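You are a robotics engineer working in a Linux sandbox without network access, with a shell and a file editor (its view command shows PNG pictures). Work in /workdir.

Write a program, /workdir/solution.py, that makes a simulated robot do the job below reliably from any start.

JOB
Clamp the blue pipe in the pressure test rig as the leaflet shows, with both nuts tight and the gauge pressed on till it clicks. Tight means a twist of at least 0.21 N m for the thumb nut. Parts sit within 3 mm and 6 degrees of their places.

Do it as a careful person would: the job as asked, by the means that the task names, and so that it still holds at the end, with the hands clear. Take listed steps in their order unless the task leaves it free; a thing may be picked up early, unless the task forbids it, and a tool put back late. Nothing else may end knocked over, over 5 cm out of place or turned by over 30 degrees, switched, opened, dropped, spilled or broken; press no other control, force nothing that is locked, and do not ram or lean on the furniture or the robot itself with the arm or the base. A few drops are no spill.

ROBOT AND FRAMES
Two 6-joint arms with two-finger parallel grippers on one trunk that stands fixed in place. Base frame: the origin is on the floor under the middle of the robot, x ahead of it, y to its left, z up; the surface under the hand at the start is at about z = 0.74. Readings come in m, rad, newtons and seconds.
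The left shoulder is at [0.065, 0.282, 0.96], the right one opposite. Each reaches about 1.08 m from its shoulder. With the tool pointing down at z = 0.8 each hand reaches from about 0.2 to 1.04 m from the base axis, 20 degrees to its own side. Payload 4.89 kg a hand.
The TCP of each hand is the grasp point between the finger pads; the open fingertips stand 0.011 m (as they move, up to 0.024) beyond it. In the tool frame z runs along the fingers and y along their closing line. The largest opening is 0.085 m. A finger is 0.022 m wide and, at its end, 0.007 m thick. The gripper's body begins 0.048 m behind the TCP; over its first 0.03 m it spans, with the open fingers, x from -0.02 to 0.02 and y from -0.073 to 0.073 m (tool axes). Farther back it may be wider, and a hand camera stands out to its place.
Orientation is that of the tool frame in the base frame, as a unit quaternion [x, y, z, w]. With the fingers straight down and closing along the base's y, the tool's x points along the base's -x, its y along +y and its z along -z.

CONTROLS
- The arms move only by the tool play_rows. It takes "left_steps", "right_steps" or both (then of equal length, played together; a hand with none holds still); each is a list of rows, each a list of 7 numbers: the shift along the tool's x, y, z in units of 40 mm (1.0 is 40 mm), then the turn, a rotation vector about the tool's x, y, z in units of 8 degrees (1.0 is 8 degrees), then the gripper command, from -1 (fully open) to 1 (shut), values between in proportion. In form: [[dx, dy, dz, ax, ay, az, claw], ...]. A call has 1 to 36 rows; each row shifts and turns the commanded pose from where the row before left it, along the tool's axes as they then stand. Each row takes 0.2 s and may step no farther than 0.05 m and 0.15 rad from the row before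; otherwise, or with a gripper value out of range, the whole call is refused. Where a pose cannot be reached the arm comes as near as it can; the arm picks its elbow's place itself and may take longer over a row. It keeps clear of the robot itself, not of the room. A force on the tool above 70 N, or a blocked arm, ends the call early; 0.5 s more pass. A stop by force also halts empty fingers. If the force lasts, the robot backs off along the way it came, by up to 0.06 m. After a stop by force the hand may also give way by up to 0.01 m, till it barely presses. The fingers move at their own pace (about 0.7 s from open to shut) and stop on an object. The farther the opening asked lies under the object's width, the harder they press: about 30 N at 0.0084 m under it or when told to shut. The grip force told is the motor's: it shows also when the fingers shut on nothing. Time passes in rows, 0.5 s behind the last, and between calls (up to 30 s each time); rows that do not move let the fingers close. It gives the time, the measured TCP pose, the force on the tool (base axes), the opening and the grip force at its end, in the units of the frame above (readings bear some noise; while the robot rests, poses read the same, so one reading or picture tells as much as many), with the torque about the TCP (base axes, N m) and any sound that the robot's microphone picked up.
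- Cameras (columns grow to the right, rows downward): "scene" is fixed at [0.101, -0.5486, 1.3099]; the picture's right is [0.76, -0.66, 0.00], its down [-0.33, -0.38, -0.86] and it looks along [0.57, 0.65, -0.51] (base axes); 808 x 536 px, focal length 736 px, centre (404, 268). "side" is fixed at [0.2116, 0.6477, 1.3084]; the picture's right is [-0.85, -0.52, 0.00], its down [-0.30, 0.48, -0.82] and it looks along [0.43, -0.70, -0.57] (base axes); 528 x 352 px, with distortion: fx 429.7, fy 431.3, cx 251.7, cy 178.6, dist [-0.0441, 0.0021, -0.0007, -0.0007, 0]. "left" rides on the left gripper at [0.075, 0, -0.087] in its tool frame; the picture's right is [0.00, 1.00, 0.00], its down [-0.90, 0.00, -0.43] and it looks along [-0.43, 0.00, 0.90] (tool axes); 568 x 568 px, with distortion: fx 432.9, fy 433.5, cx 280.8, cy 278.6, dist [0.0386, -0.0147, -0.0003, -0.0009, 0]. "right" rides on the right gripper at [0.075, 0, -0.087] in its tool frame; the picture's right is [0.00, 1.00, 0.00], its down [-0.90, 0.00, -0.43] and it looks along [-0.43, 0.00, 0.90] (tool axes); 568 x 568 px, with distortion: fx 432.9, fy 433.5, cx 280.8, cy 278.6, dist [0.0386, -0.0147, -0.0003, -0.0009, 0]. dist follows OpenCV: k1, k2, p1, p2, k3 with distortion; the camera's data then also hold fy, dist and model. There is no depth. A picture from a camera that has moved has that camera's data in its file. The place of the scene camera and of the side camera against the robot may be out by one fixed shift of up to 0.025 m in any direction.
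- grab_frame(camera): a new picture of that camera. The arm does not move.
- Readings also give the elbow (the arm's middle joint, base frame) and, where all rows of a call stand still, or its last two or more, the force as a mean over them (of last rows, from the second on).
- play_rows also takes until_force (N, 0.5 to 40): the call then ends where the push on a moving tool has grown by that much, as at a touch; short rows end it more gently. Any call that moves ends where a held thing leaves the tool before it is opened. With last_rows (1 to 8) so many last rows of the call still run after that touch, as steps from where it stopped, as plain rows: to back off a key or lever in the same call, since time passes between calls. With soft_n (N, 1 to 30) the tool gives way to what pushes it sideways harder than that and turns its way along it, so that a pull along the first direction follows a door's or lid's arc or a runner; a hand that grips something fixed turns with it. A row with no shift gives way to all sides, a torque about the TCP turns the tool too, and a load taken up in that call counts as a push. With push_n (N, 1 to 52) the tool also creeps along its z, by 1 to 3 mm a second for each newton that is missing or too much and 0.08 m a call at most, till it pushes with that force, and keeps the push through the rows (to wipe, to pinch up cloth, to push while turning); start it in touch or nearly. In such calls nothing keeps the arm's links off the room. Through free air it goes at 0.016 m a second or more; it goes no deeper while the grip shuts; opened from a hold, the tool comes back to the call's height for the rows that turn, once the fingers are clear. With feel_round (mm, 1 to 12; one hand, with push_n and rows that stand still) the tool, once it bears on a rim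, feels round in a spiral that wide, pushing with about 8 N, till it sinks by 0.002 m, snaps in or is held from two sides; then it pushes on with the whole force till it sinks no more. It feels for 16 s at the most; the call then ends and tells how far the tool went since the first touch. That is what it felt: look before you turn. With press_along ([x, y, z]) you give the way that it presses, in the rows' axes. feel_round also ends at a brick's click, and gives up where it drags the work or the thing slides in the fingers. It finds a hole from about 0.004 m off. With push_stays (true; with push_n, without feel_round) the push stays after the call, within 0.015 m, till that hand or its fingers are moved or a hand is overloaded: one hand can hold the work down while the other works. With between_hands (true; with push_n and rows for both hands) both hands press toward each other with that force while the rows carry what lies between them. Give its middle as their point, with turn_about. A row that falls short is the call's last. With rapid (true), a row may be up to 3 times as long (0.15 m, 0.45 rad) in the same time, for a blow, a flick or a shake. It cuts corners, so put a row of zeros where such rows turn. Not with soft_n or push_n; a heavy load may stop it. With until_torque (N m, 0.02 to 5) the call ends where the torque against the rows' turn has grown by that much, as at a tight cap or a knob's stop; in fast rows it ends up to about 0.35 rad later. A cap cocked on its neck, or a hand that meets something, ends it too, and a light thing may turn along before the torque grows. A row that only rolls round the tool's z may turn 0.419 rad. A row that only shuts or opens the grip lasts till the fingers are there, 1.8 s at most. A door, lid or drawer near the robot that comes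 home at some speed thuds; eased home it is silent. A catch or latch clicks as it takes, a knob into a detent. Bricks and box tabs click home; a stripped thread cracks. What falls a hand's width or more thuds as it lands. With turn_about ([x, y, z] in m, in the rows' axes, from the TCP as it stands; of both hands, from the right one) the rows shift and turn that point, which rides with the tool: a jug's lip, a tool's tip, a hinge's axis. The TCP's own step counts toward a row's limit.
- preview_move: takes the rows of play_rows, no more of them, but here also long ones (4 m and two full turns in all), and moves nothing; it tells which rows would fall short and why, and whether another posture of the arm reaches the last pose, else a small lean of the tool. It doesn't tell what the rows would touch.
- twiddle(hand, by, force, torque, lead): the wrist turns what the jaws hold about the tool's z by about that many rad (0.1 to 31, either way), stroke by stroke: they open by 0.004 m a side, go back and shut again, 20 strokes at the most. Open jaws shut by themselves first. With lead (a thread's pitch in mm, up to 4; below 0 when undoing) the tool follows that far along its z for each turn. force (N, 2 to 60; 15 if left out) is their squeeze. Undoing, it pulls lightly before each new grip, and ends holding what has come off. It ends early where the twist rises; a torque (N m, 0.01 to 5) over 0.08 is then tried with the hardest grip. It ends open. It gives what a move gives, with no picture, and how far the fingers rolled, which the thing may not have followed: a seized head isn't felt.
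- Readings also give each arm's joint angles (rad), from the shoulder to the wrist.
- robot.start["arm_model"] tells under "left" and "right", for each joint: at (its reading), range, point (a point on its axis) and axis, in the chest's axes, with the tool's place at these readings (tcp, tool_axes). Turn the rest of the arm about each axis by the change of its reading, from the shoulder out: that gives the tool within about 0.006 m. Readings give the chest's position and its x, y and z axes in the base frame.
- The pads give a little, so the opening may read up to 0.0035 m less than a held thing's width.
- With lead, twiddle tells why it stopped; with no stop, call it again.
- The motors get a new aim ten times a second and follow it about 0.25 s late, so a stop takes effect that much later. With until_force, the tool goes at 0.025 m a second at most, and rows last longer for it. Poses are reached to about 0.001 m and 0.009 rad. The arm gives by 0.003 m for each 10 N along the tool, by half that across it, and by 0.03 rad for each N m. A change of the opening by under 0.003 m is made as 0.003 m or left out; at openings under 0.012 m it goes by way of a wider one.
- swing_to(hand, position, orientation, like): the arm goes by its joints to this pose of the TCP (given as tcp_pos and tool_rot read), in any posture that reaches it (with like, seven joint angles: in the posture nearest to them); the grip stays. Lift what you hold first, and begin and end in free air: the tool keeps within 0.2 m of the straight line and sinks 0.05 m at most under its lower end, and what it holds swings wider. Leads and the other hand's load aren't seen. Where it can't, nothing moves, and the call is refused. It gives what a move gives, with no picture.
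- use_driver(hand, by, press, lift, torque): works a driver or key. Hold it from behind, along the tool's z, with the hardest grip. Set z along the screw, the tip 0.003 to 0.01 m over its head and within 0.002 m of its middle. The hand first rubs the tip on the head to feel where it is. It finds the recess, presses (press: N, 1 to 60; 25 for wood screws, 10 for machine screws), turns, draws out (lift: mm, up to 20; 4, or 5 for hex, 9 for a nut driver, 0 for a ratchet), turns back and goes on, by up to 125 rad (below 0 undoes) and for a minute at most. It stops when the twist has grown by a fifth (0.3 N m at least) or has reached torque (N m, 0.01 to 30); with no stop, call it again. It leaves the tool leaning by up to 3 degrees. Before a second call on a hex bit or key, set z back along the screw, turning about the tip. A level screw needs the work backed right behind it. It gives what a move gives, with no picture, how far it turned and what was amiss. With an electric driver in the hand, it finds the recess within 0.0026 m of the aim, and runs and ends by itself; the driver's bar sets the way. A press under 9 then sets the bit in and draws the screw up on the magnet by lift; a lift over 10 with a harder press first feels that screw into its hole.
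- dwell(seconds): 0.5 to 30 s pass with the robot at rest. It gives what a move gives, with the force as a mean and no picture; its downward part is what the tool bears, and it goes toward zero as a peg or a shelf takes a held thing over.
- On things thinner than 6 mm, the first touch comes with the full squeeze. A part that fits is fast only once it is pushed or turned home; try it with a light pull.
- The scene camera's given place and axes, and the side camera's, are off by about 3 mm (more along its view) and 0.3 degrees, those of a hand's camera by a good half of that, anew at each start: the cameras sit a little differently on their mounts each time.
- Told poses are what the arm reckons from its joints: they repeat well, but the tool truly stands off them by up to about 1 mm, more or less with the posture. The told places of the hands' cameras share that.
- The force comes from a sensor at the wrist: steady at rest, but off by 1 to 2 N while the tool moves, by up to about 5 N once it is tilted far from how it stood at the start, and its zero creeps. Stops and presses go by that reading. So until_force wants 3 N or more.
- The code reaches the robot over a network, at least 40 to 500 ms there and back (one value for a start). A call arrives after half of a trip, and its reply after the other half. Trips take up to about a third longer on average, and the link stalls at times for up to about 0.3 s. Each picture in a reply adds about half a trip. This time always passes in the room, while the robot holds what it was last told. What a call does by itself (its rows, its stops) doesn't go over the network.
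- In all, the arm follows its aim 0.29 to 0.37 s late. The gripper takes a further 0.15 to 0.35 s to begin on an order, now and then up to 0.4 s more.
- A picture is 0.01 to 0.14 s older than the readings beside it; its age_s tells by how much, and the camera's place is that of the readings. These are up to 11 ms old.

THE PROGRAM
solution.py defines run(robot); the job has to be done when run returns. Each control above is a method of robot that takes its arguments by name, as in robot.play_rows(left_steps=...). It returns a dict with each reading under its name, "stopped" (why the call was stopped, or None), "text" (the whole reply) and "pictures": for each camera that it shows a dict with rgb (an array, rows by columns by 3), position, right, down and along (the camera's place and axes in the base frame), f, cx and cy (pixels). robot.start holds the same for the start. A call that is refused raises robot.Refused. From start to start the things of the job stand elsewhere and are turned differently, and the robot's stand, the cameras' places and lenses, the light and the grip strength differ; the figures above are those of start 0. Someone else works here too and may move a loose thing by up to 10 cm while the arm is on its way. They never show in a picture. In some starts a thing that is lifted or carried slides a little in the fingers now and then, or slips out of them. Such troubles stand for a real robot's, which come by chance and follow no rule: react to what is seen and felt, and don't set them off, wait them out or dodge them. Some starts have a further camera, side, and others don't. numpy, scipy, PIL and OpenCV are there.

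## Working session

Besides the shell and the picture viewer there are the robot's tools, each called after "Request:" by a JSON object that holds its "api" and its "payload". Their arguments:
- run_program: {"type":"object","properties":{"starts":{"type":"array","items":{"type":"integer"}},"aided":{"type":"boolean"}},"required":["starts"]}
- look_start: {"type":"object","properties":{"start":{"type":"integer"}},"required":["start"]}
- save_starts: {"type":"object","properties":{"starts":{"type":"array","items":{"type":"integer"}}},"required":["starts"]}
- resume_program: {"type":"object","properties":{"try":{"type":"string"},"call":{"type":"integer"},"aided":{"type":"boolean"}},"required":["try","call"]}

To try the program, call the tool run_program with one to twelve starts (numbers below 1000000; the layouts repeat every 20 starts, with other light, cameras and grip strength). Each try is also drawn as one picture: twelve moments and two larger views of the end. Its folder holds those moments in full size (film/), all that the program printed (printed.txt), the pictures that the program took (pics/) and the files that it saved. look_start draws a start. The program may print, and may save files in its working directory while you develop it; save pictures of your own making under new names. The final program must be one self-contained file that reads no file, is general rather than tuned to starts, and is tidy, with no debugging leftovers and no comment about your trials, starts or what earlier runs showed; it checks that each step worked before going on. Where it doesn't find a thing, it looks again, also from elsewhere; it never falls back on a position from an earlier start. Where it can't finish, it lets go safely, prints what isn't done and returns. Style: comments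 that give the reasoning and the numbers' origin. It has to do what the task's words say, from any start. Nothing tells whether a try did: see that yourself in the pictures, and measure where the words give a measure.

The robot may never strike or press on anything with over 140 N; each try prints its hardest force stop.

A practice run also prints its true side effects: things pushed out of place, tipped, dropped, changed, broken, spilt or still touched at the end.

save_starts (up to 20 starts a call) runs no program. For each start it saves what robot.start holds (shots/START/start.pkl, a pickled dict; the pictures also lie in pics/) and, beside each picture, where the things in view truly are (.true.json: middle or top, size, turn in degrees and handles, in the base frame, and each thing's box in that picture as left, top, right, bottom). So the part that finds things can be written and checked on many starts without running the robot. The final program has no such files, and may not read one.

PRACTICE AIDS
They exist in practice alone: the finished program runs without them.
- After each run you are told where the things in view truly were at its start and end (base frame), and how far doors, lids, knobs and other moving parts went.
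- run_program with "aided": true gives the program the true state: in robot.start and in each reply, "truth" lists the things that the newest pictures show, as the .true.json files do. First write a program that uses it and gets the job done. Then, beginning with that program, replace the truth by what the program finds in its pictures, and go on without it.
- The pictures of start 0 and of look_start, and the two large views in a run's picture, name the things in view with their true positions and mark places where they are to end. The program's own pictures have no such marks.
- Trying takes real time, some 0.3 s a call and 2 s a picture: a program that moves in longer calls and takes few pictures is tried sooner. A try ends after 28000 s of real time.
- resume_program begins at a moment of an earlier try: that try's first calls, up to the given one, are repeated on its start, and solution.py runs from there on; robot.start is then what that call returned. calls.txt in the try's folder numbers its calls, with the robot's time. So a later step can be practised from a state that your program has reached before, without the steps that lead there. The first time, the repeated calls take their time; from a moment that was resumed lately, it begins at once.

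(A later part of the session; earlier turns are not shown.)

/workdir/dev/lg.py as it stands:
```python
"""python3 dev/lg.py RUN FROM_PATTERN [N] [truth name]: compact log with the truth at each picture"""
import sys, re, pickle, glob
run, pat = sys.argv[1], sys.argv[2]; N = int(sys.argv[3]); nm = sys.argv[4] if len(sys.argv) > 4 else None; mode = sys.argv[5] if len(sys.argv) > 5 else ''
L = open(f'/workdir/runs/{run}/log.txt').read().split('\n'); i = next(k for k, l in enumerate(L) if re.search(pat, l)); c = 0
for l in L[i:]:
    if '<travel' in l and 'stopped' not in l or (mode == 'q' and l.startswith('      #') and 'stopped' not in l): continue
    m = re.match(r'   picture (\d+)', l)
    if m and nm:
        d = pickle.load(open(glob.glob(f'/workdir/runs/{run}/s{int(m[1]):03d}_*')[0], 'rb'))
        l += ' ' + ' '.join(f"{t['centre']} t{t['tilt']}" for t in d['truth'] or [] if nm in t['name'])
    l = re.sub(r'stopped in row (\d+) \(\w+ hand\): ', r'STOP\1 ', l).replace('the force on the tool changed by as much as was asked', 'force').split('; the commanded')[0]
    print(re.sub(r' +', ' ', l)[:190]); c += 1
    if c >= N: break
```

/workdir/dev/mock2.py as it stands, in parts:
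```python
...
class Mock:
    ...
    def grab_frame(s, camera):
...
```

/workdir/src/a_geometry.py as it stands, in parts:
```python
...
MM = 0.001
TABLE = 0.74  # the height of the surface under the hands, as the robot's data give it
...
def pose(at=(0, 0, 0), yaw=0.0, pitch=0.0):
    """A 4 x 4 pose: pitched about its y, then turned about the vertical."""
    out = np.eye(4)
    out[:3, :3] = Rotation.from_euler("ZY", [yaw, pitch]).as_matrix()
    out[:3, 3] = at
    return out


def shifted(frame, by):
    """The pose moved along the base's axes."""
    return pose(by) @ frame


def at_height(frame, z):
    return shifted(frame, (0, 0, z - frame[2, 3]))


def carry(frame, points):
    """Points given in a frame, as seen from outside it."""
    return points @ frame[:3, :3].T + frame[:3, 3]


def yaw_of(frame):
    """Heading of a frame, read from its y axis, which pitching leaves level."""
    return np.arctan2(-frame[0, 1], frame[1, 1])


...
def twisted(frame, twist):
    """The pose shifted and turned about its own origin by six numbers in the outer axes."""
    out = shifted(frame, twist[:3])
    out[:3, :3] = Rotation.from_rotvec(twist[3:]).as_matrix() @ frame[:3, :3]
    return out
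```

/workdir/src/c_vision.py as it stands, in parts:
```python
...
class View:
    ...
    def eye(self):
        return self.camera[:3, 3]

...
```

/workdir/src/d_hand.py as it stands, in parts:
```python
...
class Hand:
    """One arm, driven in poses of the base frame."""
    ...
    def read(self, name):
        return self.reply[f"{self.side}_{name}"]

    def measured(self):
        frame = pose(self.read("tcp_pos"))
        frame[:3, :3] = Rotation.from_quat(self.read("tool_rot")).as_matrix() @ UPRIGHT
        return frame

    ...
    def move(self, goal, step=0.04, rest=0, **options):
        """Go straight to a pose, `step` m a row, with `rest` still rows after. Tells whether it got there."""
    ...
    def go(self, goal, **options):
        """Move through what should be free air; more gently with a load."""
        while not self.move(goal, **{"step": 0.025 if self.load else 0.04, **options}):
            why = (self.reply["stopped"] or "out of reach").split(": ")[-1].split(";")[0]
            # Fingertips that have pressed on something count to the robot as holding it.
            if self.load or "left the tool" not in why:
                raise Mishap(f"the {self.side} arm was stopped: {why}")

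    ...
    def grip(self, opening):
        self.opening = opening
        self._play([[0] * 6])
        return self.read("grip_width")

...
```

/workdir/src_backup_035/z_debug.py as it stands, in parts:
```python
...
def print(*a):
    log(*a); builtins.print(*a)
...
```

```bash
cd /workdir; python3 dev/lg.py 033_start8 'PLAN ring' 130 ring; cat dev/v0.py
```

```text
PLAN ring left direct True thing tilt 0 hand [0.6353 0.2812 0.7684] yaw -1 tilt 0.0 pitch -0 opening 0.022 room 0.052 bonus 0.016
 #42 80.2 l grip<pick<handle [0.6339 0.2598 0.9796] yaw 77 tilt 0.1 F [-0.3, 0.1, 0.1] Tz 0.0 w 0.0224 0.0
 picture 20 check-pick [0.634, 0.259, 0.745] t0
 CONFIRM ring True q 0.92 [0.6343 0.2594 0.74 ] yaw -1 tilt 0.0 [-0.3 0. 0. ]
 #46 86.1 l move<go<pick [0.6349 0.2813 0.7874] yaw -1 tilt 0.0 F [0.1, 0.4, 0.6] Tz 0.02 w 0.0224 0.0
 #47 87.7 l move<pick<handle [0.6355 0.2815 0.7682] yaw -1 tilt 0.1 F [-0.1, 0.2, 1.0] Tz 0.03 w 0.0224 0.1
 picture 21 check-pick [0.634, 0.259, 0.745] t0
 CONFIRM ring True q 0.91 [0.6348 0.2594 0.74 ] yaw -2 tilt 0.0 [0.4 0.1 0. ]
 #49 89.7 l grip<pick<handle [0.6354 0.2815 0.7681] yaw -1 tilt 0.1 F [-0.4, 0.5, 0.6] Tz 0.04 w 0.0089 36.9
 #50 90.7 l move<go<pick [0.6346 0.2814 0.7882] yaw -1 tilt 0.0 F [0.2, 0.0, -0.2] Tz 0.01 w 0.0089 36.5
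 picture 22 check_load-put_on [0.681, 0.093, 0.954] t0
 HELD ring q 0.87 was 0.12 [ 0.6 -1. 3.9] 0.0
 SLID ring [ 0.6 -1. 3.9] 0.0
 SIGHT ring q 0.89 [-0.4 0.4 0. ] [0.6827 0.1241 0.758 ] yaw 82 tilt 0.0
 #54 97.7 l move<go<put_on [0.7044 0.1041 0.9714] yaw -93 tilt 0.3 F [-0.2, -0.4, -0.3] Tz 0.01 w 0.0089 36.6
 #55 99.5 l grip<put_on<handle [0.7046 0.1043 0.9712] yaw -93 tilt 0.3 F [0.0, 0.0, -0.1] Tz 0.01 w 0.0165 0.2
 #56 100.9 l grip<put_on<handle [0.7046 0.1043 0.9711] yaw -93 tilt 0.3 F [-0.4, 0.0, 0.0] Tz 0.02 w 0.0089 36.7
DROP ring from [-19. -2. 207.] -> [-18. -2. 212.] t0
 #57 102.2 l move<go<put_on [0.7049 0.1234 0.9688] yaw -93 tilt 0.3 F [0.5, 0.0, -0.2] Tz 0.01 w 0.0089 37.0
 #58 108.6 l move<go<put_on [0.7061 0.1234 0.8318] yaw -93 tilt 0.3 F [0.2, 0.0, 0.7] Tz 0.03 w 0.0089 37.0
 picture 23 check_load-put_on [0.683, 0.125, 0.813] t0
 HELD ring q 0.72 was 0.75 [ 0.1 0.1 -0. ] -0.0
 #60 109.9 l move<go<settle [0.706 0.1237 0.819 ] yaw -93 tilt 0.3 F [0.1, 0.9, 0.4] Tz 0.0 w 0.0089 37.5
 #61 110.9 l move<go<settle [0.7058 0.1235 0.8173] yaw -93 tilt 0.3 F [0.0, 0.2, 0.1] Tz 0.0 w 0.0089 36.3
 #62 111.9 l move<go<settle [0.7056 0.1223 0.8152] yaw -93 tilt 0.3 F [0.2, 0.5, 0.3] Tz 0.02 w 0.0089 36.3
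 #63 113.3 l force<lower<put_on [0.7056 0.1223 0.8152] yaw -93 tilt 0.3 F [0.0, 0.7, 0.0] Tz 0.02 w 0.0089 36.3
 #64 115.2 l move<lower<put_on [0.7053 0.1225 0.8108] yaw -93 tilt 0.3 F [0.3, -0.1, 1.3] Tz -0.01 w 0.0089 37.2 STOP6 force
 #65 116.5 l force<lower<put_on [0.7053 0.1224 0.8108] yaw -93 tilt 0.3 F [0.0, 0.3, 0.6] Tz 0.0 w 0.0089 36.7
 #66 117.5 l move<lower<put_on [0.7053 0.1225 0.8108] yaw -93 tilt 0.3 F [0.5, 0.2, 0.8] Tz 0.0 w 0.0089 36.7
 #67 118.9 l move<lower<put_on [0.7053 0.1225 0.8108] yaw -93 tilt 0.3 F [0.4, -0.1, 1.5] Tz 0.0 w 0.0089 36.8 STOP4 force
 LOWER ring left 4.6
 picture 24 check_load-put_on [0.683, 0.124, 0.792] t0
 HELD ring q 0.71 was 0.61 [-0.8 -0.1 1.4] -0.0
 #69 136.8 l move<put_on<handle [0.7034 0.1201 0.8105] yaw -94 tilt 0.3 F [3.5, -0.3, 5.7] Tz -0.01 w 0.0089 36.6 the left tool went since the first touch: [-0.0019, -0.0023, 0.0]
 #70 138.2 l force<lower<put_on [0.7032 0.1201 0.8105] yaw -94 tilt 0.3 F [3.3, -0.1, 5.6] Tz 0.0 w 0.0089 36.6
 #71 139.4 l move<lower<put_on [0.7023 0.1199 0.8106] yaw -94 tilt 0.3 F [0.9, 0.5, 0.9] Tz -0.01 w 0.0089 37.0 STOP3 force
 #72 140.8 l force<lower<put_on [0.7022 0.1198 0.8106] yaw -93 tilt 0.3 F [0.5, 0.4, -0.1] Tz -0.02 w 0.0089 36.7
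 #73 141.8 l move<lower<put_on [0.7011 0.1201 0.8107] yaw -93 tilt 0.3 F [0.9, 0.5, 0.0] Tz -0.01 w 0.0089 36.5
 #74 143.1 l move<lower<put_on [0.7012 0.1202 0.8107] yaw -93 tilt 0.3 F [1.0, 0.6, 0.7] Tz 0.0 w 0.0089 36.8 STOP3 force
 LOWER ring left 4.5
 picture 25 check_load-put_on [0.681, 0.094, 0.95] t0
 HELD ring q 0.83 was 0.82 [-0. -0. 0.1] 0.0
 SIGHT ring q 0.91 [ 0.7 -0.1 0. ] [0.6834 0.124 0.758 ] yaw 81 tilt 0.0
 #78 148.2 l move<go<put_on [0.7057 0.1231 0.9697] yaw -93 tilt 0.1 F [0.0, -0.4, 0.1] Tz -0.01 w 0.0089 36.8
 #79 154.5 l move<go<put_on [0.7063 0.1226 0.8323] yaw -93 tilt 0.1 F [0.1, 0.3, 0.9] Tz 0.01 w 0.0089 36.6
 picture 26 check_load-put_on [0.684, 0.124, 0.813] t0
 HELD ring q 0.75 was 0.73 [ 0.2 0.1 -0.3] 0.0
 #81 155.9 l move<go<settle [0.7055 0.1224 0.8188] yaw -93 tilt 0.1 F [-0.5, 0.8, 1.0] Tz 0.01 w 0.0089 36.7
 #82 156.9 l move<go<settle [0.7065 0.123 0.8176] yaw -93 tilt 0.1 F [-0.5, -0.3, 0.8] Tz 0.01 w 0.0089 36.5
 #83 157.9 l move<go<settle [0.7064 0.1232 0.8158] yaw -93 tilt 0.1 F [-0.5, 0.0, 0.6] Tz 0.0 w 0.0089 36.8
 #84 159.3 l force<lower<put_on [0.7063 0.1232 0.8158] yaw -93 tilt 0.1 F [-0.4, 0.2, 0.6] Tz 0.0 w 0.0089 36.7
 #85 161.1 l move<lower<put_on [0.7064 0.123 0.8109] yaw -93 tilt 0.1 F [-0.1, 0.0, 1.5] Tz -0.01 w 0.0089 36.5 STOP6 force
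 #86 162.5 l force<lower<put_on [0.7064 0.123 0.8109] yaw -93 tilt 0.1 F [-0.4, 0.2, 0.6] Tz -0.01 w 0.0089 36.9
 #87 163.5 l move<lower<put_on [0.7064 0.123 0.8109] yaw -93 tilt 0.1 F [-0.3, 0.1, 0.9] Tz -0.01 w 0.0089 36.8
 #88 164.8 l move<lower<put_on [0.7064 0.123 0.8109] yaw -93 tilt 0.1 F [-0.1, -0.2, 1.3] Tz 0.0 w 0.0089 37.3 STOP3 force
 LOWER ring left 4.7
 picture 27 check_load-put_on [0.684, 0.124, 0.792] t0
 HELD ring q 0.71 was 0.65 [-0.5 -0.1 1.2] 0.0
 #90 178.3 l move<put_on<handle [0.7111 0.1255 0.809 ] yaw -93 tilt 0.9 F [-0.2, 0.3, 1.4] Tz 0.02 w 0.0089 36.8 the left tool went since the first touch: [0.0046, 0.0026, -0.0016] STOP4 it 
 #91 179.7 l force<lower<put_on [0.711 0.1254 0.809 ] yaw -93 tilt 0.9 F [0.0, -0.1, 0.3] Tz 0.03 w 0.0089 36.6
 #92 181.1 l move<lower<put_on [0.7111 0.1254 0.809 ] yaw -93 tilt 0.9 F [0.0, 0.4, 0.7] Tz 0.02 w 0.0089 36.4 STOP4 force
 #93 182.5 l force<lower<put_on [0.7111 0.1254 0.809 ] yaw -93 tilt 0.9 F [-0.4, 0.3, 1.0] Tz 0.01 w 0.0089 36.7
 #94 183.5 l move<lower<put_on [0.7111 0.1254 0.809 ] yaw -93 tilt 0.9 F [-0.2, 0.0, 0.7] Tz 0.02 w 0.0089 36.7
 #95 184.9 l move<lower<put_on [0.7112 0.1254 0.809 ] yaw -93 tilt 0.8 F [-0.1, 0.1, 0.8] Tz 0.02 w 0.0089 36.8 STOP4 force
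 LOWER ring left 2.8
 picture 28 check_load-put_on [0.682, 0.094, 0.95] t1
 HELD ring q 0.83 was 0.83 [-0.1 -0. 0.5] 0.0
 SIGHT ring q 0.91 [ 0. -0. 0.] [0.6834 0.1239 0.758 ] yaw 81 tilt 0.0
 #99 189.8 l move<go<put_on [0.706 0.1227 0.9693] yaw -94 tilt 0.2 F [-0.4, -0.3, -0.1] Tz 0.03 w 0.0089 37.2
 #100 196.2 l move<go<put_on [0.7069 0.1226 0.8317] yaw -94 tilt 0.2 F [-0.2, 0.3, 0.8] Tz 0.0 w 0.0084 37.2
 picture 29 check_load-put_on [0.684, 0.124, 0.82] t0
 HELD ring q 0.83 was 0.07 [0.3 0.1 6.6] 0.0
 SLID ring [0.3 0.1 6.6] -0.0
 #102 197.9 l move<go<settle [0.7062 0.1236 0.8121] yaw -94 tilt 0.2 F [-0.3, 0.3, 0.0] Tz 0.0 w 0.0084 36.7
 #103 198.8 l move<go<settle [0.7067 0.1229 0.8106] yaw -94 tilt 0.1 F [-0.9, 1.5, 1.9] Tz -0.01 w 0.0084 36.5
 #104 199.8 l move<go<settle [0.7066 0.1228 0.8105] yaw -94 tilt 0.2 F [1.6, 1.5, 4.1] Tz -0.01 w 0.0084 36.1
 #105 201.2 l force<lower<put_on [0.7066 0.1228 0.8105] yaw -94 tilt 0.2 F [1.6, 1.7, 3.9] Tz -0.01 w 0.0084 36.4
 #106 202.6 l move<lower<put_on [0.7066 0.1228 0.8106] yaw -94 tilt 0.2 F [0.1, 0.4, 1.3] Tz 0.01 w 0.0084 37.0 STOP4 force
 #107 204.0 l force<lower<put_on [0.7066 0.1228 0.8106] yaw -94 tilt 0.2 F [-0.1, 0.3, 0.7] Tz 0.0 w 0.0084 36.7
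 #108 205.0 l move<lower<put_on [0.7056 0.1222 0.8107] yaw -94 tilt 0.2 F [0.2, 0.7, 0.1] Tz 0.01 w 0.0084 36.7
 #109 206.4 l move<lower<put_on [0.7057 0.1222 0.8107] yaw -94 tilt 0.2 F [0.4, 0.4, 1.1] Tz 0.02 w 0.0084 36.4 STOP3 force
 LOWER ring left 11.1
 picture 30 check_load-put_on [0.683, 0.124, 0.799] t0
 HELD ring q 0.70 was 0.69 [-0.1 0.1 0.1] 0.0
 #111 213.5 l move<put_on<handle [0.7132 0.1227 0.8046] yaw -94 tilt 0.2 F [0.2, 0.9, 1.4] Tz 0.01 w 0.0084 36.3 the left tool went since the first touch: [0.0076, 0.0004, -0.0058] STOP4 it 
 #112 214.9 l force<lower<put_on [0.7132 0.1227 0.8046] yaw -94 tilt 0.2 F [0.1, 1.0, 0.4] Tz 0.02 w 0.0084 36.9
 #113 216.2 l move<lower<put_on [0.7132 0.1227 0.8046] yaw -94 tilt 0.2 F [0.3, 0.8, 1.1] Tz 0.02 w 0.0084 36.8 STOP3 force
 #114 217.6 l force<lower<put_on [0.7132 0.1227 0.8046] yaw -94 tilt 0.2 F [-0.3, 1.2, 0.6] Tz 0.01 w 0.0084 36.7
 #115 218.6 l move<lower<put_on [0.7132 0.1227 0.8046] yaw -94 tilt 0.2 F [-0.4, 0.6, 0.4] Tz 0.02 w 0.0084 36.8
 #116 219.9 l move<lower<put_on [0.7132 0.1227 0.8046] yaw -94 tilt 0.3 F [-0.4, 0.8, 1.0] Tz 0.01 w 0.0084 36.5 STOP3 force
 LOWER ring left 5.0
 #117 220.9 l grip<unload<handle [0.7132 0.1227 0.8046] yaw -94 tilt 0.3 F [-0.3, 0.6, 0.7] Tz 0.01 w 0.0084 36.7
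 picture 31 set_down-unload [0.441, 0.238, 0.796] t0
 HELD ring q 0.84 was 0.82 [-0.3 -0.2 0.4] 0.0
 #122 230.3 l move<go<set_down [0.4395 0.2629 0.7724] yaw -0 tilt 0.1 F [0.2, -0.2, 0.1] Tz 0.02 w 0.0084 37.3
 #123 232.0 l move<set_down<unload [0.4396 0.263 0.7645] yaw 0 tilt 0.1 F [0.3, -0.4, 0.7] Tz 0.03 w 0.0084 37.3 STOP5 force
 #124 233.4 l grip<release<set_down [0.4395 0.263 0.7644] yaw 0 tilt 0.1 F [0.1, -0.1, 0.4] Tz 0.01 w 0.0219 0.0
Trying again: the ring doesn't go on.
 #127 239.4 l grip<look_down<locate [0.6829 0.1235 0.9792] yaw -14 tilt 0.2 F [-0.2, 0.3, 0.0] Tz -0.01 w 0.0853 0.2
 picture 32 look_down-locate [0.668, 0.064, 0.98] t0
 CONFIRM base True q 0.92 [0.6836 0.1235 0.74 ] yaw 81 tilt 0.0 [ 0.1 -0.4 0. ]
 picture 33 look_down-locate [0.739, 0.098, 0.981] t1
 CONFIRM base True q 0.94 [0.6825 0.1237 0.74 ] yaw 81 tilt 0.0 [-1.1 0.2 0. ]
 picture 34 look_down-locate [0.432, 0.179, 0.98] t0
 CONFIRM ring False q 0.00 [0.44 0.24 0.74] yaw -0 tilt 0.0 [0. 0. 0.]
 picture 35 look_down-locate [0.499, 0.223, 0.98] t1
 CONFIRM ring False q 0.00 [0.44 0.24 0.74] yaw -0 tilt 0.0 [0. 0. 0.]
 picture 36 look_down-locate [0.379, 0.237, 0.98] t1
 CONFIRM ring False q 0.00 [0.44 0.24 0.74] yaw -0 tilt 0.0 [0. 0. 0.]
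 FIND ring q 0.53 [0.3103 0.0167 0.7671] yaw -14 tilt 87.2 1s 6
 picture 37 look_down-locate [0.274, -0.031, 0.981] t1
 picture 38 look_down-locate [0.353, -0.033, 0.981] t1
 picture 39 look_down-locate [0.263, 0.047, 0.981] t1
 FIND ring q 0.28 [ 0.3927 -0.2295 0.7665] yaw 157 tilt 79.6 2s 6
 picture 40 look_down-locate [0.116, -0.201, 0.072] t90
 picture 41 look_down-locate [0.116, -0.201, 0.072] t90
 picture 42 look_down-locate [0.116, -0.201, 0.072] t90
 FIND ring q 0.20 [ 0.2378 -0.1461 0.7649] yaw -176 tilt 74.9 1s 2
 picture 43 look_down-locate [0.116, -0.201, 0.072] t90
 FIND ring q 0.00 None 0s 0
 picture 44 look_down-locate [0.116, -0.201, 0.072] t90
 FIND ring q 0.08 [0.1804 0.0756 0.74 ] yaw 129 tilt 0.0 0s 1
 picture 45 look_down-locate [0.117, -0.201, 0.072] t90
 FIND ring q 0.29 [0.7036 0.1177 0.74 ] yaw -169 tilt 0.0 0s 2
 picture 46 look_down-locate [0.116, -0.201, 0.072] t90
 picture 47 look_down-locate [0.116, -0.201, 0.072] t90
 picture 48 look_down-locate [0.116, -0.201, 0.072] t90
 FIND ring q 0.22 [0.578 0.116 0.74 ] yaw -131 tilt 0.0 1s 3
 picture 49 look_down-locate [0.116, -0.201, 0.072] t90
 FIND ring q 0.00 None 0s 0
import sys, pickle, glob, time, numpy as np, cv2
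np.set_printoptions(precision=2, suppress=True, linewidth=200)
for f in ['a_geometry', 'b_shapes', 'c_vision']:
    exec(compile(open(f'/workdir/src/{f}.py').read(), f, 'exec'))
NAMES = {'pipe test base': 'base', 'seal ring': 'ring', 'water pipe': 'pipe', 'end plug': 'plug', 'clamp bar': 'bar', 'thumb nut': 'nut',
         'pressure gauge': 'gauge', 'gauge holder': 'holder', 'leaflet': 'leaflet', 'pellet jar': 'jar', 'retain box': 'box'}
def load(f): return pickle.load(open(f, 'rb'))
def truths(d):
    return [(NAMES[t['name']], pose(t['centre'][:2] + [t['foot_top_z'][0]], np.radians(t['yaw'])), t) for t in d['truth'] if t['name'] in NAMES]
NOMINAL = np.eye(4); NOMINAL[:3, :3] = np.c_[(0, 1, 0), (.9026, 0, .4305), (.4305, 0, -.9026)]; NOMINAL[:3, 3] = (-.075, 0, .087)
NOMINAL[:3, :3] = Rotation.from_matrix(NOMINAL[:3, :3]).as_matrix()
class H:
    def __init__(s): s.mount = NOMINAL.copy()
def told(p):
    C = np.eye(4); C[:3, :3] = Rotation.from_matrix(np.c_[p['right'], p['down'], p['along']]).as_matrix(); C[:3, 3] = p['position']; return C
def view(d, hand, use_told=False):
    frame = told(d['pic']) @ np.linalg.inv(NOMINAL) if use_told else d['frame']
    return View(d['pic'], hand, frame, d['last'][d['side'] + '_grip_width'])
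def files(s, pat='*', run='015'): return sorted(glob.glob(f'/workdir/runs/{run}_start{s}/s[0-9]*_{pat}.pkl'))
def draw(v, things, others=(), span=3, scale=2, crop=None, gamma=.7):
    im = (255 * np.clip(v.rgb / 1.5, 0, 1) ** gamma).astype('uint8')
    im = cv2.resize(im, None, fx=scale, fy=scale, interpolation=cv2.INTER_CUBIC); P = []
    for t in things:
        local, n, found, sure = v.edges(t, [o for o in list(others) + list(things) if o is not t], span)
        px = v.project(carry(t.frame, local))[0]; P.append(px)
        for a, b, s in zip(px, found, sure):
            ok = s > .3 and np.linalg.norm(a - b) < 1.5
            cv2.circle(im, tuple(np.round(((a + .5) * scale - .5) * 16).astype(int)), 16, (0, 255, 0) if ok else (255, 0, 255), -1, cv2.LINE_AA, 4)
    if crop:
        c = v.project(carry(things[0].frame, np.array([0, 0, things[0].solids[-1].high / 2])))[0] * scale
        im = cv2.getRectSubPix(im, (crop, crop), tuple(map(float, c)))
    return im
def sheet(ims, cols, out='/workdir/tmp/a.png'):
    ims = list(ims)
    while len(ims) % cols: ims.append(ims[0] * 0)
    cv2.imwrite(out, np.vstack([np.hstack(ims[i:i + cols]) for i in range(0, len(ims), cols)])[:, :, ::-1])
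def label(im, text): cv2.putText(im, text, (2, 12), 0, 0.42, (255, 255, 0)); return im
def calibrated(s, run='015'):
    """Hands with mounts fitted on the pads and the rig; the rig's pose by hand."""
    hands, bases = {}, {}
    rigs = [load(f) for f in files(s, 'rig', run)]
    for side in ('left', 'right'):
        h = hands[side] = H()
        for d in [d for d in map(load, files(s, 'survey', run)[:6]) if d['side'] == side][:1]:
            v = view(d, h); v.fingers = [Solid(ANY, 24, 60, (20, 30), (0, sg * 60)) for sg in (-1, 1)]
            fit(Thing('pads', v.frame), [v], [], FIXED, (24, 12, 6, 3, 3), freedom((2, 2, 2)))
        ds = [d for d in rigs if d['side'] == side][:3]
        if ds:
            things = [Thing(k_, F) for k_, F, t in truths(ds[0]) if k_ in SHAPES]
            base = [t for t in things if t.kind == 'base'][0]; others = [t for t in things if t is not base]
            h.before = h.mount.copy(); h.views = [view(d, h) for d in ds]; h.others = others; h.true = base
            bases[side] = fit(base, h.views, others, spans=(8, 4, 3, 3), mounting=freedom((.05, .05, .05), (.2, .2, .2)))
    return hands, bases
```

```bash
cd /workdir; sed -n 130,175p runs/036_start68/calls.txt | tr '\n' ';'; echo; cat runs/036_start68/printed.txt; for r in runs/*/log.txt; do n=$(grep -c "SLID ring" $r); if [ "$n" != 0 ]; then echo $r $(grep "SLID ring" $r | tr -s ' ' | tr '\n' ';' | cut -c1-200); fi; done; echo; for r in runs/03[3457]_start*8/log.txt; do echo $r; grep -E "HELD ring|LOWER ring|PLAN ring" $r | head -8; done
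```

```text
130 233.8 s play_rows;131 235.4 s play_rows;132 236.9 s play_rows;133 237.9 s play_rows;134 240.3 s play_rows;135 242.3 s play_rows;136 244.0 s play_rows;137 246.4 s play_rows;138 247.4 s play_rows;139 249.9 s play_rows;140 251.9 s play_rows;141 253.6 s play_rows;142 255.6 s play_rows;143 257.5 s play_rows;144 259.9 s play_rows;145 261.8 s play_rows;146 261.9 s grab_frame;147 265.1 s play_rows;148 265.3 s grab_frame;149 269.1 s play_rows;150 269.3 s grab_frame;151 274.6 s play_rows;152 276.8 s play_rows;153 277.0 s grab_frame;154 279.9 s play_rows;155 280.1 s grab_frame;156 285.3 s play_rows;157 285.4 s grab_frame;158 291.5 s play_rows;159 291.7 s grab_frame;160 295.7 s play_rows;161 295.9 s grab_frame;162 299.6 s play_rows;163 302.8 s play_rows;164 303.0 s grab_frame;165 307.2 s play_rows;166 307.4 s grab_frame;167 312.4 s play_rows;168 314.6 s play_rows;169 314.8 s grab_frame;170 318.0 s play_rows;171 318.1 s grab_frame;172 323.3 s play_rows;173 323.5 s grab_frame;174 330.4 s play_rows;175 330.6 s grab_frame;
Trying again: the ring doesn't go on.
Stopped: the ring is nowhere to be seen. Not done: fit the ring, fit the pipe, fit the plug, fit the bar, fit the nut 1, fit the nut 2, tighten the nuts, press the gauge on.
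runs/015_start1/log.txt SLID ring over [-0.7 -0.9 -1.9] 0;SLID ring down [ 0. -0.2 2.1] 0;
runs/015_start3/log.txt SLID ring lifted [-0.2 -0.6 -2.3] 0;SLID ring down [ 0.1 -0.8 1.7] 0;
runs/015_start6/log.txt SLID ring over [ 0.6 -0.1 -2.1] 0;
runs/017_start0/log.txt SLID ring [ 0. -0.1 1.5] -1.4;
runs/019_start23/log.txt SLID ring [ 0.5 -0.8 0.6] -1.3;
runs/019_start25/log.txt SLID ring [ 1.9 -0.4 -1.3] 0.2;
runs/019_start26/log.txt SLID ring [ 3.5 -0.6 3.2] -12.2; SLID ring [-3.2 -0.3 3.4] 10.9; SLID ring [ 0.2 -0.1 3.6] 0.2;
runs/019_start28/log.txt SLID ring [ 2.5 -0.3 -1.9] -11.2; SLID ring [-2.2 -0.5 2.4] 9.9;
runs/020_start32/log.txt SLID ring [ 1. -0.2 -3. ] -0.0;
runs/021_start40/log.txt SLID ring [ 0.5 -0.7 -5.7] -0.0;
runs/028_start57/log.txt SLID ring [-0.1 -0.5 -1.6] -0.0;
runs/032_start56/log.txt SLID ring [-0.1 -0.5 -2. ] -0.0;
runs/033_start5/log.txt SLID ring [ 1.6 -0.2 -5.6] 0.0;
runs/033_start7/log.txt SLID ring [ 1.1 -0.8 -4. ] 0.0;
runs/033_start8/log.txt SLID ring [ 0.6 -1. 3.9] 0.0; SLID ring [0.3 0.1 6.6] -0.0;
runs/034_start8/log.txt SLID ring [ 1.6 -0.7 -1.3] 0.0;

runs/033_start8/log.txt
PLAN ring left direct True thing tilt 0 hand [0.6353 0.2812 0.7684] yaw -1 tilt 0.0 pitch -0 opening 0.022 room 0.052 bonus 0.016
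  HELD ring q 0.87 was 0.12 [ 0.6 -1.   3.9] 0.0
  HELD ring q 0.72 was 0.75 [ 0.1  0.1 -0. ] -0.0
  LOWER ring left 4.6
  HELD ring q 0.71 was 0.61 [-0.8 -0.1  1.4] -0.0
  LOWER ring left 4.5
  HELD ring q 0.83 was 0.82 [-0.  -0.   0.1] 0.0
  HELD ring q 0.75 was 0.73 [ 0.2  0.1 -0.3] 0.0
runs/034_start8/log.txt
PLAN ring left direct True thing tilt 0 hand [0.6362 0.281  0.7684] yaw -4 tilt 0.0 pitch -0 opening 0.022 room 0.052 bonus 0.016
  HELD ring q 0.79 was 0.32 [ 0.7 -1.   0.4] 0.0
  HELD ring q 0.72 was 0.22 [ 1.6 -0.7 -1.3] 0.0
  LOWER ring left -1.3
  HELD ring q 0.88 was 0.49 [-1.1 -0.2  1.4] 0.0
  HELD ring q 0.83 was 0.68 [-1.5 -0.2  2.1] -0.0
  LOWER ring left -1.2
  HELD ring q 0.68 was 0.42 [-0.1 -0.3 -1.9] 0.0
runs/035_start8/log.txt
runs/037_start68/log.txt
PLAN ring left direct True thing tilt 0 hand [0.6332 0.2801 0.7684] yaw 4 tilt 0.0 pitch -0 opening 0.022 room 0.052 bonus 0.016
  HELD ring q 0.78 was 0.79 [ 0.4 -0.1 -0.2] -0.0
  HELD ring q 0.73 was 0.70 [-0.6 -0.3  1.6] 0.0
  LOWER ring left 0.2
```

```bash
cd /workdir; ls runs/036_start68/pics | grep left.png | tr '\n' ' '; python3 - <<'E'
import cv2, numpy as np, glob
fs = sorted(glob.glob('/workdir/runs/036_start68/pics/*_left.png'))
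fs = [f for f in fs if 48 <= int(f.split('/')[-1][:3]) <= 175][:16]
ims=[]
for f in fs:
    im = cv2.imread(f)[200:560, 104:464].copy(); cv2.putText(im, f.split('/')[-1][:3], (2,14), 0, .5, (0,255,255)); ims.append(im)
while len(ims)%4: ims.append(ims[0]*0)
cv2.imwrite('/workdir/tmp/a.png', np.vstack([np.hstack(ims[i:i+4]) for i in range(0,len(ims),4)]))
E
```

```text
000_left.png 003_left.png 006_left.png 008_left.png 009_left.png 041_left.png 043_left.png 046_left.png 048_left.png 051_left.png 056_left.png 059_left.png 066_left.png 070_left.png 080_left.png 091_left.png 095_left.png 105_left.png 116_left.png 120_left.png 130_left.png 143_left.png 153_left.png 174_left.png 176_left.png 179_left.png 195_left.png 197_left.png 212_left.png 219_left.png 226_left.png 
```

View /workdir/tmp/a.png

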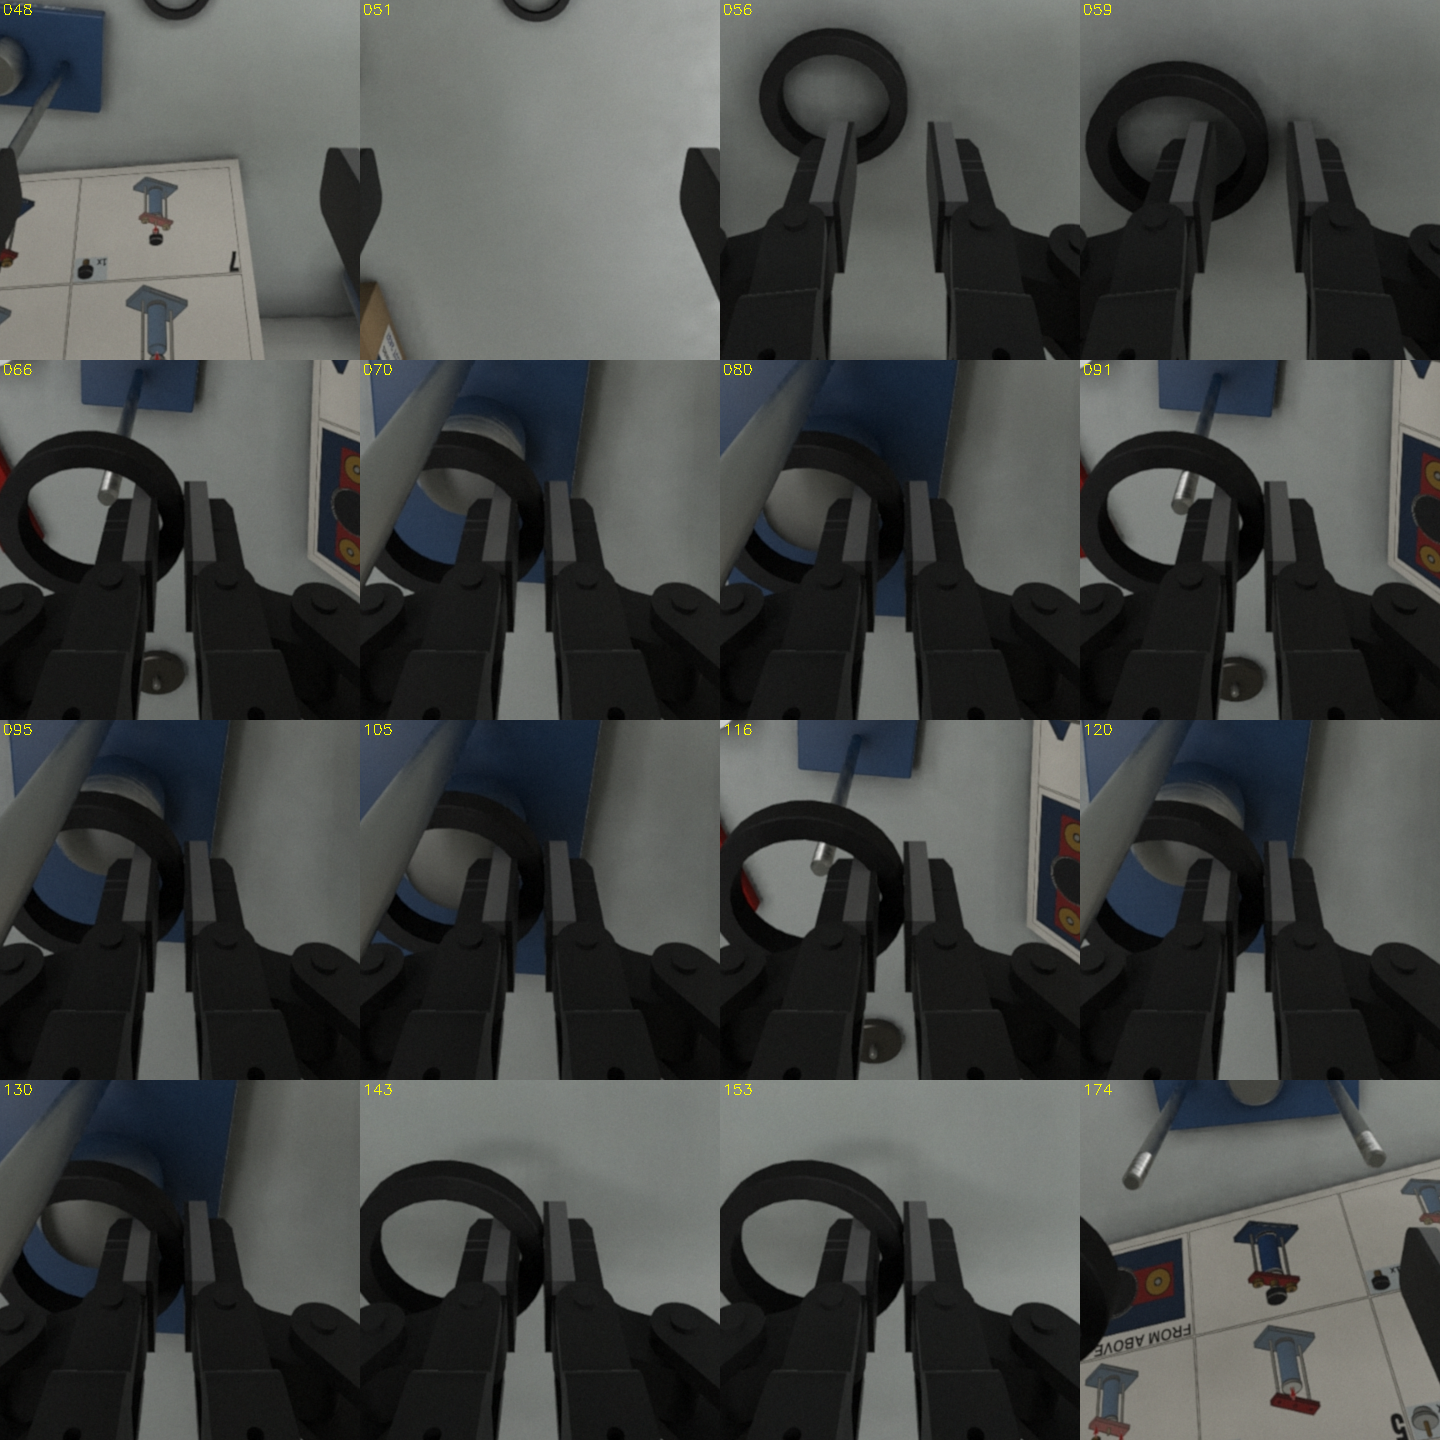

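```bash
cd /workdir; cat build.sh; cat src/z_exp.py src/z_drop.py; cat > src/z_exp.py <<'E'

def ring_of(robot):
    r = robot.grab_frame(camera="left")
    return next((t for t in r.get('truth') or [] if 'ring' in t['name']), None)

def run(robot):
    robot.start.setdefault("chest position", [0, 0, .96])
    robot.start.setdefault("arm_model", dict(left=dict(point=[[.06, .42, 0]]), right=dict(point=[[.06, -.42, 0]])))
    hand = Hand(robot, "left")
    print(hand.aim[:3, 3], hand.opening)
    hand.opening = 0.022
    yaw = yaw_of(hand.aim)
    for asked in (0, 10, 9, 8, 7, 5, 0, 9, 8, 7, 5, 0):
        t = ring_of(robot)
        goal = pose((*t['centre'][:2], TABLE), yaw) @ pose((0, 21.8 * MM, 28.4 * MM))
        hand.go(shifted(goal, (0, 0, 0.02)))
        hand.grip(0.022)
        hand.go(goal, step=0.005)
        w = hand.grip(asked * MM); f = hand.read('finger_force')
        hand.go(shifted(hand.aim, (0, 0, 0.03)))
        t = ring_of(robot); rel = carry(np.linalg.inv(hand.measured()), np.array(t['centre'])) / MM
        out = f"asked {asked} w {w} F {f} held {rel.round(1)} t{t['tilt']} w {hand.read('grip_width')}"
        hand.go(shifted(hand.aim, (0, 0, -0.028)), step=0.01)
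        hand.grip(0.022)
        hand.go(shifted(hand.aim, (0, 0, 0.03)), step=0.01)
        t = ring_of(robot)
        print(out, 'after', t['centre'], t['tilt'])
        if t['centre'][2] > 0.755:
            print('clings')
            for tilt in (15, 25):
                F = hand.aim @ twisted(np.eye(4), np.r_[0, 0, 0, np.radians(tilt), 0, 0])
                hand.go(F); hand.grip(0.012)
                hand.move(at_height(hand.aim, TABLE + 0.02), step=0.003, until_force=4)
                print('  touch', hand.measured()[2, 3], hand.read('force'))
                hand.grip(0.04); print('  ', hand.read('force'))
                hand.go(pose(hand.aim[:3, 3] + (0, 0, 0.04), yaw), step=0.01)
                t = ring_of(robot); print('  tilt', tilt, t['centre'], t['tilt'])
                if t['centre'][2] < 0.755: break
            else:
                return
E
./build.sh z_exp.py; sed -n 40,53p runs/036_start68/calls.txt
```

```text
#!/bin/sh
cd /workdir/src; cat a_geometry.py b_shapes.py c_vision.py d_hand.py e_grips.py f_bench.py g_job.py $@ > ../solution.py

def tr(job, hand, tag):
    hand.look(); r = hand.robot.grab_frame(camera=hand.side)
    for t in r['truth']:
        if 'ring' in t['name']: print(tag, (np.linalg.inv(hand.measured()) @ np.r_[t['centre'], 1])[:3].round(4) * 1000, 'tilt', t['tilt'], hand.read('grip_width'), hand.read('force'))
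def run(robot):
    job = Job(robot); hand = job.hands[1]; at = hand.aim.copy()
    for w in (0.009, 0.008, 0.007, 0.005, 0):
        hand.grip(0.0225); hand.grip(w); print('ASK', w, hand.read('grip_width'), hand.read('finger_force'))
        hand.move(shifted(at, (0, 0, 0.005)), step=0.005); tr(job, hand, ' lifted')
        hand.move(at, step=0.005); hand.grip(0.0225); tr(job, hand, ' open')

import os
_D = dict(rng=None, done=set(), at=None, n=0)
@_patch(Job, 'put_on')
def _put(old, job, hand, name, grip):
    if _D['rng'] is None: _D['rng'] = np.random.default_rng(int(job.things['base'].frame[0, 3] * 1e8) % 100000)
    _D['at'], _D['n'] = (None if name in _D['done'] or not name.startswith(KINDS) else int(_D['rng'].integers(0, 3))), 0
    _D['done'].add(name); _D['name'] = name; _D['grip'] = grip
    try: old(job, hand, name, grip)
    finally: _D['at'] = None
@_patch(Hand, 'go')
def _go(old, hand, goal, **k):
    if _D['at'] is not None and _stack(2, 2).startswith('put_on'):
        rng = _D['rng']; at = _D['at']
        if True:
            _D['at'] = None; share = rng.uniform(0, 1)
            mid = shifted(hand.aim, share * (goal - hand.aim)[:3, 3]); old(hand, mid, **k)
            foot = (np.linalg.inv(JOB[0].things['base'].frame) @ hand.held(hand.aim).frame)[:3, 3] / MM
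            w = hand.opening; hand.grip(_D['grip'].width + 0.008); hand.grip(w)
            r = hand.robot.grab_frame(camera=hand.side); B = np.linalg.inv(JOB[0].things['base'].frame)
            t = [((B @ np.r_[t['centre'], 1])[:3].round(3) * 1000, t['tilt']) for t in r['truth'] if hand.load.kind in t['name'] and 'base' not in t['name'] and 'holder' not in t['name']]
            print(f"DROP {_D['name']} from {foot.round(0)} ->", *[f'{a.round(0)} t{b}' for a, b in t][:2])
        _D['n'] += 1
    return old(hand, goal, **k)
40 78.5 s play_rows
41 78.7 s grab_frame
42 80.5 s play_rows
43 83.4 s play_rows
44 85.3 s play_rows
45 85.5 s grab_frame
46 86.7 s play_rows
47 88.4 s play_rows
48 88.5 s grab_frame
49 90.1 s play_rows
50 91.1 s play_rows
51 93.6 s play_rows
52 96.9 s play_rows
53 97.1 s grab_frame
```

Request:
{"api": "resume_program", "payload": {"try": "036_start68", "call": 48, "aided": true}}

```text
start 68: the program ran to its end; ended at 232 s after 132 calls; force stops 0; side effects: none; picture: runs/038_start68/film.png
truly, at the start (base frame, m): pipe test base middle [0.683, 0.124, 0.83], turned -99.0 degrees; seal ring middle [0.634, 0.259, 0.745], turned -152.0 degrees; water pipe middle [0.443, -0.009, 0.795], turned -99.0 degrees; end plug middle [0.575, 0.116, 0.766], turned -82.0 degrees; clamp bar middle [0.542, -0.017, 0.746], turned 102.0 degrees; thumb nut middle [0.436, -0.091, 0.747], turned 53.0 degrees; thumb nut middle [0.607, -0.168, 0.747], turned -120.0 degrees; pressure gauge middle [0.743, -0.193, 0.765], turned -144.0 degrees; gauge holder middle [0.66, -0.26, 0.751], turned -90.0 degrees
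truly, at the end (base frame, m): pipe test base middle [0.683, 0.124, 0.83], turned -99.0 degrees; seal ring middle [0.629, 0.262, 0.745], turned -162.0 degrees; water pipe middle [0.443, -0.009, 0.795], turned -99.0 degrees; end plug middle [0.575, 0.116, 0.766], turned -82.0 degrees; clamp bar middle [0.542, -0.017, 0.746], turned 102.0 degrees; thumb nut middle [0.436, -0.091, 0.747], turned 53.0 degrees; thumb nut middle [0.607, -0.168, 0.747], turned -120.0 degrees; pressure gauge middle [0.743, -0.193, 0.765], turned -144.0 degrees; leaflet middle [0.9, 0.101, 0.873], turned -88.0 degrees; pellet jar middle [0.95, 0.45, 0.787], turned -89.0 degrees; retain box middle [0.93, 0.61, 0.777], turned -96.0 degrees
[0.635  0.281  0.7684] 0.0216
asked 0 w 0.0092 F 37.3 held [  0.2 -21.6 -23. ] t0 w 0.0092 after [0.633, 0.26, 0.745] 0
asked 10 w 0.0101 F 0.0 held [  0.1 -21.7 -53.4] t0 w 0.0101 after [0.633, 0.26, 0.745] 0
asked 9 w 0.0101 F 0.0 held [  0.5 -21.7 -53.3] t0 w 0.0101 after [0.633, 0.26, 0.745] 0
asked 8 w 0.0092 F 3.9 held [ -0.7 -21.4 -23.2] t0 w 0.0092 after [0.633, 0.26, 0.745] 0
asked 7 w 0.0092 F 23.9 held [ -0.6 -21.7 -23.2] t0 w 0.0092 after [0.632, 0.26, 0.745] 0
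asked 5 w 0.0092 F 26.1 held [  0.1 -21.9 -23.4] t0 w 0.0092 after [0.632, 0.261, 0.745] 0
asked 0 w 0.0092 F 37.9 held [ -0.1 -22.3 -23.3] t1 w 0.0092 after [0.632, 0.261, 0.745] 0
asked 9 w 0.0092 F 2.7 held [ -0.8 -21.8 -23.5] t0 w 0.0092 after [0.632, 0.261, 0.745] 0
asked 8 w 0.0092 F 23.6 held [ -0.  -21.9 -23.7] t0 w 0.0092 after [0.631, 0.261, 0.745] 0
asked 7 w 0.0092 F 25.6 held [ -0.8 -21.7 -24. ] t0 w 0.0092 after [0.63, 0.261, 0.745] 0
asked 5 w 0.0092 F 26.0 held [  0.2 -21.9 -23.5] t0 w 0.0092 after [0.629, 0.262, 0.745] 0
asked 0 w 0.0092 F 37.9 held [  0.3 -21.7 -23.9] t0 w 0.0092 after [0.629, 0.262, 0.745] 0
```

```bash
cd /workdir; cat > src/z_exp.py <<'E'

def ring_of(robot):
    r = robot.grab_frame(camera="left")
    return next((t for t in r.get('truth') or [] if 'ring' in t['name']), None)

def run(robot):
    robot.start.setdefault("chest position", [0, 0, .96])
    robot.start.setdefault("arm_model", dict(left=dict(point=[[.06, .42, 0]]), right=dict(point=[[.06, -.42, 0]])))
    hand = Hand(robot, "left")
    print(hand.aim[:3, 3], hand.opening, hand.read('finger_force'))
    hand.opening = 0
    def tell(tag):
        t = ring_of(robot); rel = carry(np.linalg.inv(hand.measured()), np.array(t['centre'])) / MM
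        print(tag, rel.round(1), t['centre'], 't', t['tilt'], 'yaw', t['yaw'], 'w', hand.read('grip_width'), hand.read('finger_force'), hand.read('force'))
        return t
    tell('start')
    hand.go(pose((0.45, 0.28, max(0.97, hand.aim[2, 3])), 0)) if hand.aim[2, 3] > 0.9 else None
    hand.go(pose((0.45, 0.28, 0.78), 0)); tell('low')
    hand.move(at_height(hand.aim, TABLE + 0.02), step=0.003, until_force=4); tell('down')
    hand.grip(0.022); tell('open')
    hand.go(shifted(hand.aim, (0, 0, 0.03)), step=0.01)
    t = tell('up')
    if t['centre'][2] > 0.755:
        for tilt in (15, 25):
            F = hand.aim @ twisted(np.eye(4), np.r_[0, 0, 0, np.radians(tilt), 0, 0])
            hand.go(F); tell('tilted')
            hand.move(at_height(hand.aim, TABLE + 0.02), step=0.003, until_force=4); tell('touch')
            hand.grip(0.04); tell('opened')
            hand.go(pose(hand.aim[:3, 3] + (0, 0, 0.04), 0), step=0.01)
            t = tell('up')
            if t['centre'][2] < 0.755: break
            hand.grip(0.022)
E
./build.sh z_exp.py
```

```text
(no output)
```

Request:
{"api": "resume_program", "payload": {"try": "036_start68", "call": 53, "aided": true}}

```text
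start 68: the program ran to its end; ended at 109 s after 10 calls; force stops 0; side effects: none; picture: runs/039_start68/film.png
truly, at the start (base frame, m): pipe test base middle [0.683, 0.124, 0.83], turned -99.0 degrees; seal ring middle [0.634, 0.259, 0.745], turned -152.0 degrees; water pipe middle [0.443, -0.009, 0.795], turned -99.0 degrees; end plug middle [0.575, 0.116, 0.766], turned -82.0 degrees; clamp bar middle [0.542, -0.017, 0.746], turned 102.0 degrees; thumb nut middle [0.436, -0.091, 0.747], turned 53.0 degrees; thumb nut middle [0.607, -0.168, 0.747], turned -120.0 degrees; pressure gauge middle [0.743, -0.193, 0.765], turned -144.0 degrees; gauge holder middle [0.66, -0.26, 0.751], turned -90.0 degrees
truly, at the end (base frame, m): seal ring middle [0.45, 0.258, 0.745], turned -154.0 degrees; water pipe middle [0.443, -0.009, 0.795], turned -99.0 degrees; clamp bar middle [0.542, -0.017, 0.746], turned 102.0 degrees; thumb nut middle [0.436, -0.091, 0.747], turned 53.0 degrees; thumb nut middle [0.607, -0.168, 0.747], turned -120.0 degrees; pressure gauge middle [0.743, -0.193, 0.765], turned -144.0 degrees
[0.702  0.0917 0.9729] 0.0088 37.7
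start [ -1.  -22.2 -22.8] [0.68, 0.094, 0.95] t 1 yaw 115.0 w 0.0088 37.7 [0.2, 0.3, -0.4]
low [ -0.4 -22.5 -22.9] [0.45, 0.258, 0.758] t 1 yaw -151.0 w 0.0088 37.7 [0.2, 0.0, -0.3]
down [ -0.4 -22.9 -23.1] [0.45, 0.258, 0.745] t 0 yaw -151.0 w 0.0088 37.8 [0.4, -0.2, 0.9]
open [ -0.4 -22.9 -23.1] [0.45, 0.258, 0.745] t 0 yaw -154.0 w 0.0216 0.1 [0.3, 0.1, 0.4]
up [ -0.6 -22.7 -53.1] [0.45, 0.258, 0.745] t 0 yaw -154.0 w 0.0216 0.0 [0.1, 0.2, -0.4]
```

Request:
{"api": "resume_program", "payload": {"try": "036_start68", "call": 118, "aided": true}}

```text
start 68: the program ran to its end; ended at 220 s after 9 calls; force stops 0; side effects: none; picture: runs/040_start68/film.png
truly, at the start (base frame, m): pipe test base middle [0.683, 0.124, 0.83], turned -99.0 degrees; seal ring middle [0.634, 0.259, 0.745], turned -152.0 degrees; water pipe middle [0.443, -0.009, 0.795], turned -99.0 degrees; end plug middle [0.575, 0.116, 0.766], turned -82.0 degrees; clamp bar middle [0.542, -0.017, 0.746], turned 102.0 degrees; thumb nut middle [0.436, -0.091, 0.747], turned 53.0 degrees; thumb nut middle [0.607, -0.168, 0.747], turned -120.0 degrees; pressure gauge middle [0.743, -0.193, 0.765], turned -144.0 degrees; gauge holder middle [0.66, -0.26, 0.751], turned -90.0 degrees
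truly, at the end (base frame, m): pipe test base middle [0.683, 0.124, 0.83], turned -99.0 degrees; seal ring middle [0.463, 0.2, 0.745], turned 80.0 degrees; water pipe middle [0.443, -0.009, 0.795], turned -99.0 degrees; clamp bar middle [0.542, -0.017, 0.746], turned 102.0 degrees; thumb nut middle [0.436, -0.091, 0.747], turned 53.0 degrees; thumb nut middle [0.607, -0.168, 0.747], turned -120.0 degrees; pressure gauge middle [0.743, -0.193, 0.765], turned -144.0 degrees
[0.4545 0.2647 0.8146] 0.0 30.5
start [ 18.5 -61.8 -70.3] [0.463, 0.2, 0.745] t 180 yaw 80.0 w 0.0 30.5 [0.5, 0.7, 0.2]
low [ 11.7 -80.3 -35.5] [0.463, 0.2, 0.745] t 180 yaw 80.0 w 0.0 30.7 [0.6, 0.3, 0.4]
down [ 12.2 -80.4 -18.9] [0.463, 0.2, 0.745] t 180 yaw 80.0 w 0.0 31.2 [0.5, 0.1, 0.4]
open [ 12.3 -80.4 -19.1] [0.463, 0.2, 0.745] t 180 yaw 80.0 w 0.022 0.1 [0.1, 0.6, 0.8]
up [ 12.6 -80.5 -48.8] [0.463, 0.2, 0.745] t 180 yaw 80.0 w 0.022 0.0 [0.3, 0.7, -0.2]
```

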